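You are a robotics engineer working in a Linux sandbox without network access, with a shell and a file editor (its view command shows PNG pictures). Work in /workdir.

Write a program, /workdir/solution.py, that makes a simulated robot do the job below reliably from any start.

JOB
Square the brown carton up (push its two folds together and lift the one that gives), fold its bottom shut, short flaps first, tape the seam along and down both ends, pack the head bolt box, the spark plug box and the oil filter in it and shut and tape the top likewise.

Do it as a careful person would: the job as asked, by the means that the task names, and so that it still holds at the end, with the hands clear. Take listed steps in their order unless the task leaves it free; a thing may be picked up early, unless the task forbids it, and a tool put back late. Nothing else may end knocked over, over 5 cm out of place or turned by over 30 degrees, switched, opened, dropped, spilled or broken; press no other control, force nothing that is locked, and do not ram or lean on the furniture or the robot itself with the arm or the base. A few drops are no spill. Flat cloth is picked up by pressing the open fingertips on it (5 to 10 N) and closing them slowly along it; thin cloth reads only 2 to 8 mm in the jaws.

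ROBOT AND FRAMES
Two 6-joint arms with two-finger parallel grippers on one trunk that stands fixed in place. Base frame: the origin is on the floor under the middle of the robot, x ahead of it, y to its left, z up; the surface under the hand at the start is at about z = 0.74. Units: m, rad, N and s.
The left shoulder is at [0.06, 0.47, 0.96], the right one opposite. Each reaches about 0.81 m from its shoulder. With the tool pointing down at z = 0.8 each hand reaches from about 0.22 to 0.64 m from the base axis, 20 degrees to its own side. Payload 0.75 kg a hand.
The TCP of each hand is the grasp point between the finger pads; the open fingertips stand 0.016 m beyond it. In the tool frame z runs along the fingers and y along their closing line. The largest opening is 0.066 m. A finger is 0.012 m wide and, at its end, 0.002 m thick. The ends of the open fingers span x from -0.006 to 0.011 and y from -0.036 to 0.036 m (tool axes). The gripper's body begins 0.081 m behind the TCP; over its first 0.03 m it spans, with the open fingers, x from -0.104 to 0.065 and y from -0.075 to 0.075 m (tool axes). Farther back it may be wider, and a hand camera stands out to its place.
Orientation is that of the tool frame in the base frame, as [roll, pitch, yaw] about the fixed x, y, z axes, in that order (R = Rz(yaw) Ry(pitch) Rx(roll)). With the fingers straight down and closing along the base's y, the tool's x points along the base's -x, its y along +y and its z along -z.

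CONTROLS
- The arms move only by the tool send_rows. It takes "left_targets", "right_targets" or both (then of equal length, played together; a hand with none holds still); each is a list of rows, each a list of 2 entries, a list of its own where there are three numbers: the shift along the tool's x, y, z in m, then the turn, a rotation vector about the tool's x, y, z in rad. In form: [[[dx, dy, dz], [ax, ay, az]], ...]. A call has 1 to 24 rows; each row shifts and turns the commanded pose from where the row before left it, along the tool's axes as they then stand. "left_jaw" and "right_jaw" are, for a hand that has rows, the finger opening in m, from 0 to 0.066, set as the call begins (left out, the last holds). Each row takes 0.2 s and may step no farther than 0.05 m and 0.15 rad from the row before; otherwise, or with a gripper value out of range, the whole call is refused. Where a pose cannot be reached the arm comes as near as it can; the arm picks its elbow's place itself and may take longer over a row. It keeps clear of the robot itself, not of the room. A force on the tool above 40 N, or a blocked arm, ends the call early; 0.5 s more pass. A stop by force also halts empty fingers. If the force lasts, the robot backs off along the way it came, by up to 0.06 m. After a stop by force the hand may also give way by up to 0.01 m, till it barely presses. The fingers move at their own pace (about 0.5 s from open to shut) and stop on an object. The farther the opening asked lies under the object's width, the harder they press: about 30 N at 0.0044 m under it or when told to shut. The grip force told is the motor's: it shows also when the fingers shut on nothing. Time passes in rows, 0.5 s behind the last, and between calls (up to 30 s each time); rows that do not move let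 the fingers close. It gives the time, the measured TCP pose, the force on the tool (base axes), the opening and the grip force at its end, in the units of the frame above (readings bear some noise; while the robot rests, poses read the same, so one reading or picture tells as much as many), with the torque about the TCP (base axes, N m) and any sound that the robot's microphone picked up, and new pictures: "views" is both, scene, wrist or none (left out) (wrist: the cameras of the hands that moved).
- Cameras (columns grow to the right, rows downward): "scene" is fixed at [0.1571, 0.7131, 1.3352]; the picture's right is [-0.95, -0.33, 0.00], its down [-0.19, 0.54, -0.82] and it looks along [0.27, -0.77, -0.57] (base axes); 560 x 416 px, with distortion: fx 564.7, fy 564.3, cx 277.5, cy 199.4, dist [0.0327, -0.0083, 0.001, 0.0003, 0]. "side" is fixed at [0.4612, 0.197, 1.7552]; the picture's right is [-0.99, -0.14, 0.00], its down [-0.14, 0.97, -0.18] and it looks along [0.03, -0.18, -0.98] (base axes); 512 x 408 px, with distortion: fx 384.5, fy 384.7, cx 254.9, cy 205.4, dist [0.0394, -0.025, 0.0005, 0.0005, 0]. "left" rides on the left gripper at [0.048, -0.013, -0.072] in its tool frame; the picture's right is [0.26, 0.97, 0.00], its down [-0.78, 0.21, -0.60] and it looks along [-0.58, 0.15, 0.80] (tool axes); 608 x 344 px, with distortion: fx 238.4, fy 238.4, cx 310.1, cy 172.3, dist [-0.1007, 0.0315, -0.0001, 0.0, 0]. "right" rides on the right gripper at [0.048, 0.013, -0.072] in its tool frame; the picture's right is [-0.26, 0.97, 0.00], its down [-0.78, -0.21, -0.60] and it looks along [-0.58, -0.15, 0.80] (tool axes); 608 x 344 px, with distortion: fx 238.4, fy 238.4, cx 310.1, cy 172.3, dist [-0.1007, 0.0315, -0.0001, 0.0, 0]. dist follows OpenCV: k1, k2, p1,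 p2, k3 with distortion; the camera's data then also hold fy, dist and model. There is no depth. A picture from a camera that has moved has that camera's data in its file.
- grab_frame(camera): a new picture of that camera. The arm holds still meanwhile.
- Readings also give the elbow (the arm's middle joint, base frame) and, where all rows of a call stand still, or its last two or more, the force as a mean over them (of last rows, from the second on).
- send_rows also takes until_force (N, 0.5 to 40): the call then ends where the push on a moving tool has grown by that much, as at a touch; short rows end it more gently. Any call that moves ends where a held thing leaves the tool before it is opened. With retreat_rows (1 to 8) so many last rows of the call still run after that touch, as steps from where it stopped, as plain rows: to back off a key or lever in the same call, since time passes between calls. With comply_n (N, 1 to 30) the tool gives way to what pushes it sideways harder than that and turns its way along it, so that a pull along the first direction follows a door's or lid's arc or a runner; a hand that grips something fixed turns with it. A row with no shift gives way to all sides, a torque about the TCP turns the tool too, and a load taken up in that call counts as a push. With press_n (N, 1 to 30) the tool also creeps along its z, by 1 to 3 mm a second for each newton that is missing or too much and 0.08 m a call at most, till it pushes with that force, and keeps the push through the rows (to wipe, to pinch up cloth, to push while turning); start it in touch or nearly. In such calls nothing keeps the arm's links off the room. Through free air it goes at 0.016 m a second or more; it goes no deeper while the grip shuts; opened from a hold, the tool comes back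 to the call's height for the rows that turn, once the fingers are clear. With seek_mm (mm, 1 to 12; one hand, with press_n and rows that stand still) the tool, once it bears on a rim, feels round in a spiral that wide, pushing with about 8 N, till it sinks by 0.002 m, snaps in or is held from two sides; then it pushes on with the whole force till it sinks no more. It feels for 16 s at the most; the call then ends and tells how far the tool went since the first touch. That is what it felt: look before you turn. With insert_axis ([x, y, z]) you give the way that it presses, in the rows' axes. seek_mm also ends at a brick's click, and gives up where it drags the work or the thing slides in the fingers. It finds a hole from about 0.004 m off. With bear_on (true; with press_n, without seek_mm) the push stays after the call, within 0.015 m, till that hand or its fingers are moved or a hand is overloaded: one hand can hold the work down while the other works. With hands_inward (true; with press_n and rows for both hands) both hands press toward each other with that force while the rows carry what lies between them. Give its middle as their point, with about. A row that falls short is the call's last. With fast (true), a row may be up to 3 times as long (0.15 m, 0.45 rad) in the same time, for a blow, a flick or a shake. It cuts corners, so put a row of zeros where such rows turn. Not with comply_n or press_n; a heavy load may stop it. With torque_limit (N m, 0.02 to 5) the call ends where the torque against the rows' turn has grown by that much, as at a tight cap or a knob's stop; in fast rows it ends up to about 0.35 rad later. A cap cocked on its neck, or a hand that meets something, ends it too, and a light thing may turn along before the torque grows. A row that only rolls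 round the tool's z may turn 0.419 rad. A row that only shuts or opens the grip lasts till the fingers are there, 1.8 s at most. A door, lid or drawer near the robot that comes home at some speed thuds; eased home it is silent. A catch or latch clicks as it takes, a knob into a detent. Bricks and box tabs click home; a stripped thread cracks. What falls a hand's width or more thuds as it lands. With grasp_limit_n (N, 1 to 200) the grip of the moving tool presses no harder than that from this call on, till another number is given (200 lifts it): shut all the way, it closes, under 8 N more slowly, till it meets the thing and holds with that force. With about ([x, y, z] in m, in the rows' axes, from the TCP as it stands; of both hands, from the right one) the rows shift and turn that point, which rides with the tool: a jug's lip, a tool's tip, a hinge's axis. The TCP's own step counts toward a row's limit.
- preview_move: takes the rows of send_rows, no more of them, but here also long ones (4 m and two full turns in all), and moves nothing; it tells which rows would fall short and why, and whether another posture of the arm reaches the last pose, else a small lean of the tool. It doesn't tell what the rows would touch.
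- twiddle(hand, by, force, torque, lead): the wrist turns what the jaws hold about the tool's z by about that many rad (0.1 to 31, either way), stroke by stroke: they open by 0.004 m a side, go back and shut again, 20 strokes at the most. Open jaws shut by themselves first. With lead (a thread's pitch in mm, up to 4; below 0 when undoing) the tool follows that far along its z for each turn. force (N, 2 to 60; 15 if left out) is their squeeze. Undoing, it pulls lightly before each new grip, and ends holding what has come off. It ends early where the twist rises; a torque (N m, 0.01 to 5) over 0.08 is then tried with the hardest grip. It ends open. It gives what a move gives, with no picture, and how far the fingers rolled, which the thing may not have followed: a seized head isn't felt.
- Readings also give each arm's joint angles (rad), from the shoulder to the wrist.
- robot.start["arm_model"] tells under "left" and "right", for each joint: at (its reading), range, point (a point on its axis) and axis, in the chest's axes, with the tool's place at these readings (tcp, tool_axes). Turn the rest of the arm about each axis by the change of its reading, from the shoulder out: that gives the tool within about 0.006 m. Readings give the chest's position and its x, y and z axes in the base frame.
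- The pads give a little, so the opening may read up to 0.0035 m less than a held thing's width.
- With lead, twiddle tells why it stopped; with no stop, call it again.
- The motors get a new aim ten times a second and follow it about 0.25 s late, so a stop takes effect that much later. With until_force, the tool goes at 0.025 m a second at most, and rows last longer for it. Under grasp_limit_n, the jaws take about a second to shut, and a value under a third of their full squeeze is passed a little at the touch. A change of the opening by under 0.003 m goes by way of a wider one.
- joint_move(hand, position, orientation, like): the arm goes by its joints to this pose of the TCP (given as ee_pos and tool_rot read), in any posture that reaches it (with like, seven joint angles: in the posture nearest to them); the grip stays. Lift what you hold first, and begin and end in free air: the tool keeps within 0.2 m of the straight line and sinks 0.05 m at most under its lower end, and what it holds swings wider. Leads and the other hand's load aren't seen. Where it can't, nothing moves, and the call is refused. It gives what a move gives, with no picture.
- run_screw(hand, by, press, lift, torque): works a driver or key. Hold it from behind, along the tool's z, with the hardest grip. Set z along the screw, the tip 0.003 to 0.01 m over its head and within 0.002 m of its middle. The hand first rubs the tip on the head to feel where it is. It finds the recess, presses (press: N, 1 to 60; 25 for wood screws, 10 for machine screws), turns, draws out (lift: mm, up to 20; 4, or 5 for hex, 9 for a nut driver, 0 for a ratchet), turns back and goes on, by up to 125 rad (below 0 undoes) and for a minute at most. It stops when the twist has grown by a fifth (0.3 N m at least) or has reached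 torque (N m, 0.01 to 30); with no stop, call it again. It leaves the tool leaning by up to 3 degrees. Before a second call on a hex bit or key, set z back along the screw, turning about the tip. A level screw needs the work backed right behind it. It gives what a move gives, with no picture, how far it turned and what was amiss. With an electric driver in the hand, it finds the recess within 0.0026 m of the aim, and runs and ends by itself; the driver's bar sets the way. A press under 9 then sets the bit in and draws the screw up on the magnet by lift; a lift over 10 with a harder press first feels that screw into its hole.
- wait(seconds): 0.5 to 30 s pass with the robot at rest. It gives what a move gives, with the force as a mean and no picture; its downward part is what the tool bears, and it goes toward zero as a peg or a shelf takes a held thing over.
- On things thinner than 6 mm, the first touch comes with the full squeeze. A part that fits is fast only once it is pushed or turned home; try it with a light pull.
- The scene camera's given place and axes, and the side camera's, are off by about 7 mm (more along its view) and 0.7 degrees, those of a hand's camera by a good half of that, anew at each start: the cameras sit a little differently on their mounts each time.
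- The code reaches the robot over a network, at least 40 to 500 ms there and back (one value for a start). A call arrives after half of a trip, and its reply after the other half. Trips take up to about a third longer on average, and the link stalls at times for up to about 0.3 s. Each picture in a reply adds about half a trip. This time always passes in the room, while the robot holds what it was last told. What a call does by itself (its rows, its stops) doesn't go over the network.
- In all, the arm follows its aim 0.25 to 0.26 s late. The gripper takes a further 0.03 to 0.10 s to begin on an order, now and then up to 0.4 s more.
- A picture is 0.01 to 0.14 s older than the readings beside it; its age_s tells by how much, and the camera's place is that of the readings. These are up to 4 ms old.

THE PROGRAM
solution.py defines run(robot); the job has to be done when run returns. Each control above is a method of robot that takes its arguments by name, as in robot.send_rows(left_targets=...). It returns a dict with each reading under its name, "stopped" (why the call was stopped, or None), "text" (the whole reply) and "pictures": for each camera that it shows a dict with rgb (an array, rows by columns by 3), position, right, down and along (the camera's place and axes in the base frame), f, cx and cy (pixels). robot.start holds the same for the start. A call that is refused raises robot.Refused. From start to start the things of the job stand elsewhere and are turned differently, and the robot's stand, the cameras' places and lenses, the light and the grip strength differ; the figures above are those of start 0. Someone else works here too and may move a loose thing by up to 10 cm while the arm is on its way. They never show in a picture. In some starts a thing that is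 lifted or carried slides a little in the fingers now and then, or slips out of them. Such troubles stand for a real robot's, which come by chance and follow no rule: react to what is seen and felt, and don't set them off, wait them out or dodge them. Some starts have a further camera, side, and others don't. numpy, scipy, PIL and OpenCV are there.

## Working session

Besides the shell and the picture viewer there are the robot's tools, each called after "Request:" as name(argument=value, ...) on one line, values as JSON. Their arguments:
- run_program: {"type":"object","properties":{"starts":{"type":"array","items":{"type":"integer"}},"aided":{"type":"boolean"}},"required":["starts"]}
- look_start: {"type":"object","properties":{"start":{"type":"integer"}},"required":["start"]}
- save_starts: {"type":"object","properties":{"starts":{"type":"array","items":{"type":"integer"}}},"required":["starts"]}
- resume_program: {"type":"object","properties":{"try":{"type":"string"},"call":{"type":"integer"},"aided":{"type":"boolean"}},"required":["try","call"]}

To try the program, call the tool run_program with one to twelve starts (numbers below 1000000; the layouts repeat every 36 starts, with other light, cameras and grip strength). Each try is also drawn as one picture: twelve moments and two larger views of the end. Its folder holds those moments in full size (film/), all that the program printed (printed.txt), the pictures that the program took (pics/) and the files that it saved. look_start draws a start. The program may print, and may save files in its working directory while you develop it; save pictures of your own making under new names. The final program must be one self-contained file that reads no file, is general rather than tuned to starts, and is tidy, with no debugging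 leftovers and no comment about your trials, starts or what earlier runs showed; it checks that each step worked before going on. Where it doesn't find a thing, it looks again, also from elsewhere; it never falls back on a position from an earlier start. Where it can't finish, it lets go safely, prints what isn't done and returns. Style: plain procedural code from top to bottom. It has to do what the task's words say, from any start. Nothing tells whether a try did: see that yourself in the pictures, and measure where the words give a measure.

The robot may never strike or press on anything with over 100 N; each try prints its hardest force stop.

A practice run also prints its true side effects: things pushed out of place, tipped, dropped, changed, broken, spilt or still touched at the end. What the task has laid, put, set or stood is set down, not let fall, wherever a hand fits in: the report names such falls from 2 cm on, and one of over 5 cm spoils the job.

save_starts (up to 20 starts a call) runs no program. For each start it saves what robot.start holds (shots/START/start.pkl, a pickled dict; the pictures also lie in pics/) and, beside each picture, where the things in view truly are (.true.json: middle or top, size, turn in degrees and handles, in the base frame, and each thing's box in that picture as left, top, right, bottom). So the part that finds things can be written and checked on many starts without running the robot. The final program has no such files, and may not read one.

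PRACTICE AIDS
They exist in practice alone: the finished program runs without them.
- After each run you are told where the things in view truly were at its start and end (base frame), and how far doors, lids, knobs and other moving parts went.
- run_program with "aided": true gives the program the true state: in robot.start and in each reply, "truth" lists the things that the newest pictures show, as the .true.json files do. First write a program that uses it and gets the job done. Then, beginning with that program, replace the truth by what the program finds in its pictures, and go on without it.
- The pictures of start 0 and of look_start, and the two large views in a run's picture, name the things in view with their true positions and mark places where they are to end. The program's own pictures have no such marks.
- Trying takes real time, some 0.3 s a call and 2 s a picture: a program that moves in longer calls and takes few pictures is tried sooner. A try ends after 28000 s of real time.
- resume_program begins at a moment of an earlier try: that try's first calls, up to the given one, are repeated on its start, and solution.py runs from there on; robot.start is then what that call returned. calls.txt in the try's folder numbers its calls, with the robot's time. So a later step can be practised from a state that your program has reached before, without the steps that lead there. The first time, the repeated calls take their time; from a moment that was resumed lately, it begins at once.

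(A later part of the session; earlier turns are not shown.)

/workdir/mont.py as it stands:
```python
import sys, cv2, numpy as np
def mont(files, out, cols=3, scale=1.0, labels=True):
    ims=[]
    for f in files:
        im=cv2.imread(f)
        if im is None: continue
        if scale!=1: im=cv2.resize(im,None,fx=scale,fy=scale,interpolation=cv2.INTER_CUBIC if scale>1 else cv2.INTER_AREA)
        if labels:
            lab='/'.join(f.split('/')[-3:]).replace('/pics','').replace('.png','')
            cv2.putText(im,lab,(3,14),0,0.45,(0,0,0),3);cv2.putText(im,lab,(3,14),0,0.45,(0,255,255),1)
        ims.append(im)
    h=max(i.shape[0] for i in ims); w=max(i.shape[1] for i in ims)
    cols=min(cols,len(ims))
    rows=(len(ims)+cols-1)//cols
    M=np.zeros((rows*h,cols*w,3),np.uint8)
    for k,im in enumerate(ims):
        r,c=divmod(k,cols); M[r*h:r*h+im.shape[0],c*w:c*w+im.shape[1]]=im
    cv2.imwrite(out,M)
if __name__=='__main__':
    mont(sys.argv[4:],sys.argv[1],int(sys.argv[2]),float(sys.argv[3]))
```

```bash
cd /workdir && ls && wc -l dev/*.py
```

```text
an1.py
an2.py
an3.py
an4.py
an5.py
an6.py
cal.pkl
crop.py
dev
lay.py
lay2.py
mk.py
mont.py
off.py
pics
runs
shots
show.sh
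solution.py
start0
t1.py
t2.py
t3.py
v
zoom.py
  192 dev/base.py
   17 dev/e1.py
   19 dev/e10.py
   52 dev/e11.py
   14 dev/e12.py
   19 dev/e13.py
   44 dev/e14.py
   21 dev/e15.py
   18 dev/e16.py
   31 dev/e2.py
   25 dev/e3.py
   40 dev/e4.py
   39 dev/e5.py
   50 dev/e6.py
   61 dev/e7.py
   34 dev/e8.py
   68 dev/e9.py
   23 dev/kin.py
   46 dev/lib0.py
   58 dev/lib1.py
   22 dev/vis0.py
  893 total
```

```bash
cd /workdir && cat dev/base.py dev/vis0.py && cat mk.py show.sh
```

```text
import numpy as np, cv2, time
from scipy.spatial.transform import Rotation as Rot
from scipy.optimize import least_squares
from scipy.ndimage import map_coordinates
EX,EY,EZ=np.eye(3)
TABLE=0.74
def A(*v): return np.array(v,float)
rad=np.radians
def rpy(v): return Rot.from_euler('xyz', v).as_matrix()
def rv(v): return Rot.from_rotvec(v).as_matrix()
def logm(R): return Rot.from_matrix(R).as_rotvec()
def unit(v):
    v=np.asarray(v,float); return v/np.linalg.norm(v)
def frame(z, x):
    z=unit(z); x=np.asarray(x,float); x=unit(x-z*(x@z)); return np.column_stack([x,np.cross(z,x),z])
def Rz(a): c,s=np.cos(a),np.sin(a); return np.array([[c,-s,0],[s,c,0],[0,0,1.]])
def Ry(a): c,s=np.cos(a),np.sin(a); return np.array([[c,0,s],[0,1,0],[-s,0,c]])
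def Rx(a): c,s=np.cos(a),np.sin(a); return np.array([[1.,0,0],[0,c,-s],[0,s,c]])
def tool(az,el,spin=0): return Rz(rad(az))@Ry(rad(90+el))@Rz(rad(spin))
def tip(p,R): return (np.array(p)-0.016*R[:,2],R)
SHOULDER={'left':A(0.06,0.47,0.9605),'right':A(0.06,-0.47,0.9605)}
UP,FORE,HAND,BEND=0.30594,0.30,0.20,0.1974
LO=A(-3.054,-1.815,0.035,-3.054,-1.8326,-3.054); HI=A(3.054,1.2217,3.1067,3.054,2.199,3.054)
def fk(h,q):
    s=1 if h=='right' else -1
    B=Rz(s*q[0]); e=SHOULDER[h]+B@Ry(q[1]+BEND)[:,2]*UP
    F=B@Ry(q[1]+q[2]); w=e+F[:,2]*FORE
    R=F@Rz(s*q[3])@Ry(q[4])@Rz(s*q[5])
    return w+R[:,2]*HAND,R,e,w
def ik(h,p,R,near=None):
    s=1 if h=='right' else -1
    d=np.asarray(p)-R[:,2]*HAND-SHOULDER[h]; L=np.linalg.norm(d)
    az=np.arctan2(d[1],d[0]); r=np.hypot(d[0],d[1])
    c=(L*L-UP*UP-FORE*FORE)/(2*UP*FORE)
    if abs(c)>1: return None
    el=np.arccos(c); a=np.arctan2(r,d[2])-np.arctan2(FORE*np.sin(el),UP+FORE*np.cos(el))
    M=(Rz(az)@Ry(a+el)).T@R
    q5=np.arccos(np.clip(M[2,2],-1,1)); q4=np.arctan2(M[1,2],M[0,2]); q6=np.arctan2(M[2,1],-M[2,0])
    q=A(s*az,a-BEND,el+BEND,s*q4,q5,s*q6)
    if near is None: return q
    f=q+A(0,0,0,np.pi,-2*q5,np.pi)
    for v in (q,f): v[[3,5]]-=2*np.pi*np.round((v-near)[[3,5]]/(2*np.pi))
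    return min((q,f),key=lambda v:np.abs(v-near).sum())
S={'log':open('log.txt','w') if __name__!='__main__' else None}
S['csv']=S['log'] and open('q.txt','w')
def log(*a):
    print(*a,file=S['log'],flush=True)
OFF={'left':np.zeros(6),'right':np.zeros(6)}
def qread(h,r=None):
    r=r or S['r']; q=A(*r[h+'_joint angles'])[[0,1,3,4,5,6]]
    q2=ik(h,A(*r[h+'_ee_pos']),rpy(r[h+'_tool_rot']),q)
    return q if q2 is None or np.abs(q2-q).max()>0.03 else q2
def pose(h,r=None): return fk(h,qread(h,r)+OFF[h])[:2]
def play(q): return A(0.0035,0.0135+0.012*abs(np.sin(q[1]+BEND)),0.008,0.003,0.004,0.003)
def reset(h,cmd=None):
    q=qread(h); r=S['r']
    S[h]=dict(cmd=cmd or (A(*r[h+'_ee_pos']),rpy(r[h+'_tool_rot'])),q=q,s=np.zeros(6),aim=pose(h),bias=np.zeros(6))
def init(robot):
    S['robot']=robot; S['r']=robot.start
    for h in ('left','right'): reset(h)
def jump(h,p,R,near=None):
    q=ik(h,p,R,near)-OFF[h]; pc,Rc=fk(h,q)[:2]
    S['r']=S['robot'].joint_move(hand=h,position=pc.tolist(),orientation=Rot.from_matrix(Rc).as_euler('xyz').tolist(),like=np.insert(q,2,0).tolist())
    reset(h,(pc,Rc)); S[h]['s']=np.clip((q-S[h]['q'])/play(q),-1,1)
    log('jump',h,S['r']['clock'],np.round((pose(h)[0]-p)*1000))
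def between(a,b,t): return a[0]+(b[0]-a[0])*t,a[1]@rv(logm(a[1].T@b[1])*t)
def path(ways,step=0.035,turn=0.11,jaws={},tag='',**kw):
    robot=S['robot']; P={h:[S[h]['aim']] for h in ways}
    for k in range(len(next(iter(ways.values())))):
        n=1
        for h in ways:
            p,R=ways[h][k]; p0,R0=P[h][-1]
            n=max(n,int(np.ceil(np.linalg.norm(p-p0)/step-1e-6)),int(np.ceil(np.linalg.norm(logm(R0.T@R))/turn-1e-6)))
        for h in ways:
            a=P[h][-1]; P[h]+=[between(a,ways[h][k],(i+1)/n) for i in range(n)]
    rows={h:[] for h in ways}; st={h:dict(S[h]) for h in ways}
    for i in range(1,len(next(iter(P.values())))):
        new={}; n=1
        for h in ways:
            t=st[h]; q=ik(h,*P[h][i],t['q']+OFF[h])
            if q is None: log('UNREACHABLE',h,np.round(P[h][i][0],3)); raise RuntimeError('reach')
            q=q-OFF[h]; t['s']=np.clip(t['s']+(q-t['q'])/0.001,-1,1); t['q']=q; t['aim']=P[h][i]
            new[h]=fk(h,q+play(q)*t['s']+t['bias'])[:2]; c=t['cmd']
            n=max(n,int(np.linalg.norm(new[h][0]-c[0])/0.0495)+1,int(np.linalg.norm(logm(c[1].T@new[h][1]))/0.149)+1)
        for h in ways:
            c=st[h]['cmd']; R=c[1]; w=logm(R.T@new[h][1])/n
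            for k in range(n): rows[h].append([(R.T@(new[h][0]-c[0])/n).tolist(),w.tolist()]); R=R@rv(w)
            st[h]['cmd']=new[h]
    n=len(next(iter(rows.values()))); bad=False
    for i in range(0,n,24):
        a={h+'_targets':rows[h][i:i+24] for h in rows}
        for h in jaws: a[h+'_jaw']=jaws[h]
        k2=dict(kw)
        if i+24<n: k2.pop('views',None)
        r=robot.send_rows(**a,**k2); S['r']=r
        extra=[l for l in r['text'].split('\n') if not l.startswith(('left_','right_','clock','chest','right joints','left joints','stops so'))]
        if extra: log('TEXT',extra)
        if r['stopped'] or 'out of reach' in r['text']: bad=True; break
    for h in ways:
        S[h]=st[h]; p,R=S[h]['aim']; m=pose(h)
        log(tag,h[0],'t',r['clock'],'at',np.round(m[0],3),'err',np.round((m[0]-p)*1000).astype(int),'rot',np.round(np.degrees(logm(m[1]@R.T)),1),'F',np.round(r[h+'_ft_force']).astype(int),'gap',r[h+'_finger_gap'],'M',np.round(moment(h),2))
        if not bad: print(h[0],tag or '-',*np.round(np.r_[S[h]['q'],S[h]['s'],ik(h,*S[h]['cmd'],S[h]['q']),qread(h),r[h+'_ft_force']],5),file=S['csv'],flush=True)
        if bad: reset(h)
    return r
def moment(h):
    r=S['r']; return A(*r[h+'_wrist_torque'])+np.cross(HAND*rpy(r[h+'_tool_rot'])[:,2],r[h+'_ft_force'])
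def go(goals,**kw): return path({h:[g] for h,g in goals.items()},**kw)
def aim(h,d=0): return (S[h]['aim'][0]+d,S[h]['aim'][1])
def settle(*hands,**kw):
    for h in hands:
        t=S[h]; e=t['q']-qread(h); big=np.abs(e)>0.0015
        t['bias']=t['bias']+np.where(big,e,0); t['s']=np.where(big,np.sign(e),t['s'])
    return go({h:aim(h) for h in hands},**kw)
TR={}
def truth(r=None):
    r=r or S['r']
    for t in r.get('truth') or []: TR[t['name']]=t
    return TR
def snap(cam='side',tag=''):
    r=S['robot'].grab_frame(camera=cam); T={t['name']:t for t in r.get('truth') or []}; TR.update(T)
    c=T.get('brown carton',{})
    log('##',tag,c.get('centre'),c.get('yaw'),c.get('tilt'),' '.join('%s=%d'%(''.join(w[0] for w in n[13:].replace(' flap','').replace('bottom','B').replace('top','T').split()),t['now']) for n,t in sorted(T.items()) if 'now' in t))
    for n,t in T.items():
        if 'tape' in n and S.get('gunlog'): log('   ',{k:v for k,v in t.items() if k not in ('box','size')})
    return r
def learn(*hands):
    for h in hands: S[h]['bias']=S[h]['bias']+S[h]['q']-qread(h)
def fly(goals,**kw):
    r=go(goals,**kw); learn(*goals); return r
def touch(h,d,force=5,**kw):
    r=go({h:aim(h,d)},step=0.004,until_force=force,tag='touch',**kw)
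    return r['stopped']
def lag(h,d): return (S[h]['aim'][0]-pose(h)[0])@d
def feel(dirs,most,step=0.004,limit=0.0035):
    """advance the hands in small steps until each lags; returns hand -> contact position"""
    hit={}; base={h:lag(h,d) for h,d in dirs.items()}
    for k in range(int(most/step+0.5)):
        live={h:d for h,d in dirs.items() if h not in hit}
        if not live: break
        go({h:aim(h,d*step) for h,d in live.items()},tag='feel')
        for h,d in live.items():
            if lag(h,d)-base[h]>limit: hit[h]=pose(h)[0]
    return hit
import pickle,base64
class Counter:
    def __init__(s,r,n): s._r=r; s.n=n
    def __getattr__(s,k):
        v=getattr(s._r,k)
        if k in ('start','Refused'): return v
        def f(*a,**kw):
            s.n+=1; return v(*a,**kw)
        return f
K={}
def mark(name):
    st=dict(left=S['left'],right=S['right'],OFF=OFF,K=K,TR=TR,n=S['robot'].n,name=name,r={k:v for k,v in S['r'].items() if k not in ('pictures','truth')})
    pickle.dump(st,open(f'mark_{name}.pkl','wb')); log('MARK',name,S['robot'].n)
def begin(robot):
    st=pickle.loads(base64.b64decode(RESUME)) if RESUME else None
    init(Counter(robot,st['n'] if st else 0))
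    if not st: return None
    S['left'],S['right'],S['r']=st['left'],st['right'],st['r']; OFF.update(st['OFF']); K.update(st['K']); TR.update(st['TR'])
    return st['name']
def stages(robot,fs):
    at=begin(robot); names=[f.__name__ for f in fs]
    for f in fs[names.index(at)+1 if at else 0:]:
        f(); mark(f.__name__)
def dense(ps,step=0.03,turn=0.1):
    out=[ps[0]]
    for b in ps[1:]:
        a=out[-1]; n=int(max(np.linalg.norm(b[0]-a[0])/step,np.linalg.norm(logm(a[1].T@b[1]))/turn))+1
        out+=[between(a,b,(i+1)/n) for i in range(n)]
    return out
def follow(h,ps,q):
    m=9
    for p,R in dense(ps):
        q=ik(h,p,R,q)
        if q is None: return -9,None
        m=min(m,(q-LO).min(),(HI-q).min(),abs(q[4])-0.15,q[2]-BEND-0.25)
    return m,q
def branch(h,ps):
    q=ik(h,*ps[0])
    if q is None: return -9,None
    f=q+A(0,0,0,np.pi,-2*q[4],np.pi); f[[3,5]]=(f[[3,5]]+np.pi)%(2*np.pi)-np.pi
    return max(((follow(h,ps,v)[0],v) for v in (q,f)),key=lambda t:t[0])
def ready(h,ps,jaw=None):
    m,q=branch(h,ps); m2,q2=follow(h,[S[h]['aim']]+ps,S[h]['q']+OFF[h]); log('ready',h,round(m,2),round(m2,2),None if q is None else np.degrees(q).round())
    if m2<min(m,0.2)-0.02:
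        side=1 if h=='left' else -1; p,R=aim(h); park=A(0.36,0.18 if side>0 else -0.47,1.08)
        way=[(p-0.05*R[:,2],R),(park,R)]
        if follow(h,[aim(h)]+way,S[h]['q']+OFF[h])[0]<0.03: way=[(p-0.05*R[:,2],R),(A(p[0],p[1]+side*0.12,max(p[2],1.05)),R)]
        path({h:way}); jump(h,park,ps[0][1],q)
    fly({h:ps[0]},jaws={} if jaw is None else {h:jaw})
from scipy.optimize import least_squares
from scipy.ndimage import map_coordinates
def camof(pic):
    return dict(p=np.array(pic['position'],float),R=Rot.from_matrix(np.column_stack([pic['right'],pic['down'],pic['along']])).as_matrix(),f=pic['f'],fy=pic.get('fy',pic['f']),cx=pic['cx'],cy=pic['cy'],dist=np.array(pic.get('dist',[0,0,0,0,0]),float))
def proj(c,P):
    X=(np.atleast_2d(P)-c['p'])@c['R']; z=np.maximum(X[:,2],1e-3)
    x,y=X[:,0]/z,X[:,1]/z; r2=np.minimum(x*x+y*y,4.0); k1,k2,p1,p2,k3=c['dist']
    g=1+k1*r2+k2*r2*r2+k3*r2**3
    xd=x*g+2*p1*x*y+p2*(r2+2*x*x); yd=y*g+p1*(r2+2*y*y)+2*p2*x*y
    return np.column_stack([c['f']*xd+c['cx'],c['fy']*yd+c['cy']])
def rays(c,uv):
    uv=np.atleast_2d(uv).astype(float); xd=(uv[:,0]-c['cx'])/c['f']; yd=(uv[:,1]-c['cy'])/c['fy']; x,y=xd.copy(),yd.copy(); k1,k2,p1,p2,k3=c['dist']
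    for i in range(12):
        r2=x*x+y*y; g=1+k1*r2+k2*r2*r2+k3*r2**3
        x=(xd-2*p1*x*y-p2*(r2+2*x*x))/g; y=(yd-p1*(r2+2*y*y)-2*p2*x*y)/g
    return np.column_stack([x,y,np.ones_like(x)])@c['R'].T
def onplane(c,uv,z):
    d=rays(c,uv); return c['p']+d*((z-c['p'][2])/d[:,2])[:,None]
def ortho(pic,c,z,x0,x1,y0,y1,res):
    xs=np.arange(x1,x0,-res); ys=np.arange(y1,y0,-res)
    X,Y=np.meshgrid(xs,ys,indexing='ij'); uv=proj(c,np.column_stack([X.ravel(),Y.ravel(),np.full(X.size,z)])).astype(np.float32)
    return cv2.remap(pic['rgb'],uv[:,0].reshape(X.shape),uv[:,1].reshape(X.shape),cv2.INTER_CUBIC)
#!/usr/bin/env python3
# mk.py files... [@run:mark]
import sys,base64,pickle,glob
out='';res='RESUME=None\n'
for a in sys.argv[1:]:
    if a.startswith('@'):
        run,m=a[1:].split(':'); d=sorted(glob.glob(f'/workdir/runs/{run}*'))[-1]; b=open(f'{d}/mark_{m}.pkl','rb').read()
        res='RESUME=%r\n'%base64.b64encode(b).decode(); print('resume',d.split('/')[-1],pickle.loads(b)['n'])
    else: out+=open(f'/workdir/dev/{a}.py').read()
open('/workdir/solution.py','w').write(res+out); compile(res+out,'s','exec')
#!/bin/bash
# show.sh cols scale [grep pattern] [skip]
R=${RUN:-$(ls -d /workdir/runs/* | tail -1)}
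cut -c1-${W:-170} $R/log.txt | sed 's/(the readings are from.*//' | tail -n ${N:-70}
grep -A12 Traceback $R/printed.txt
python3 /workdir/mont.py /workdir/v/a.png ${1:-4} ${2:-0.7} $(ls $R/pics/*.png | grep -v '/000_' | grep -E "${3:-.}" | tail -n ${4:-16})
```

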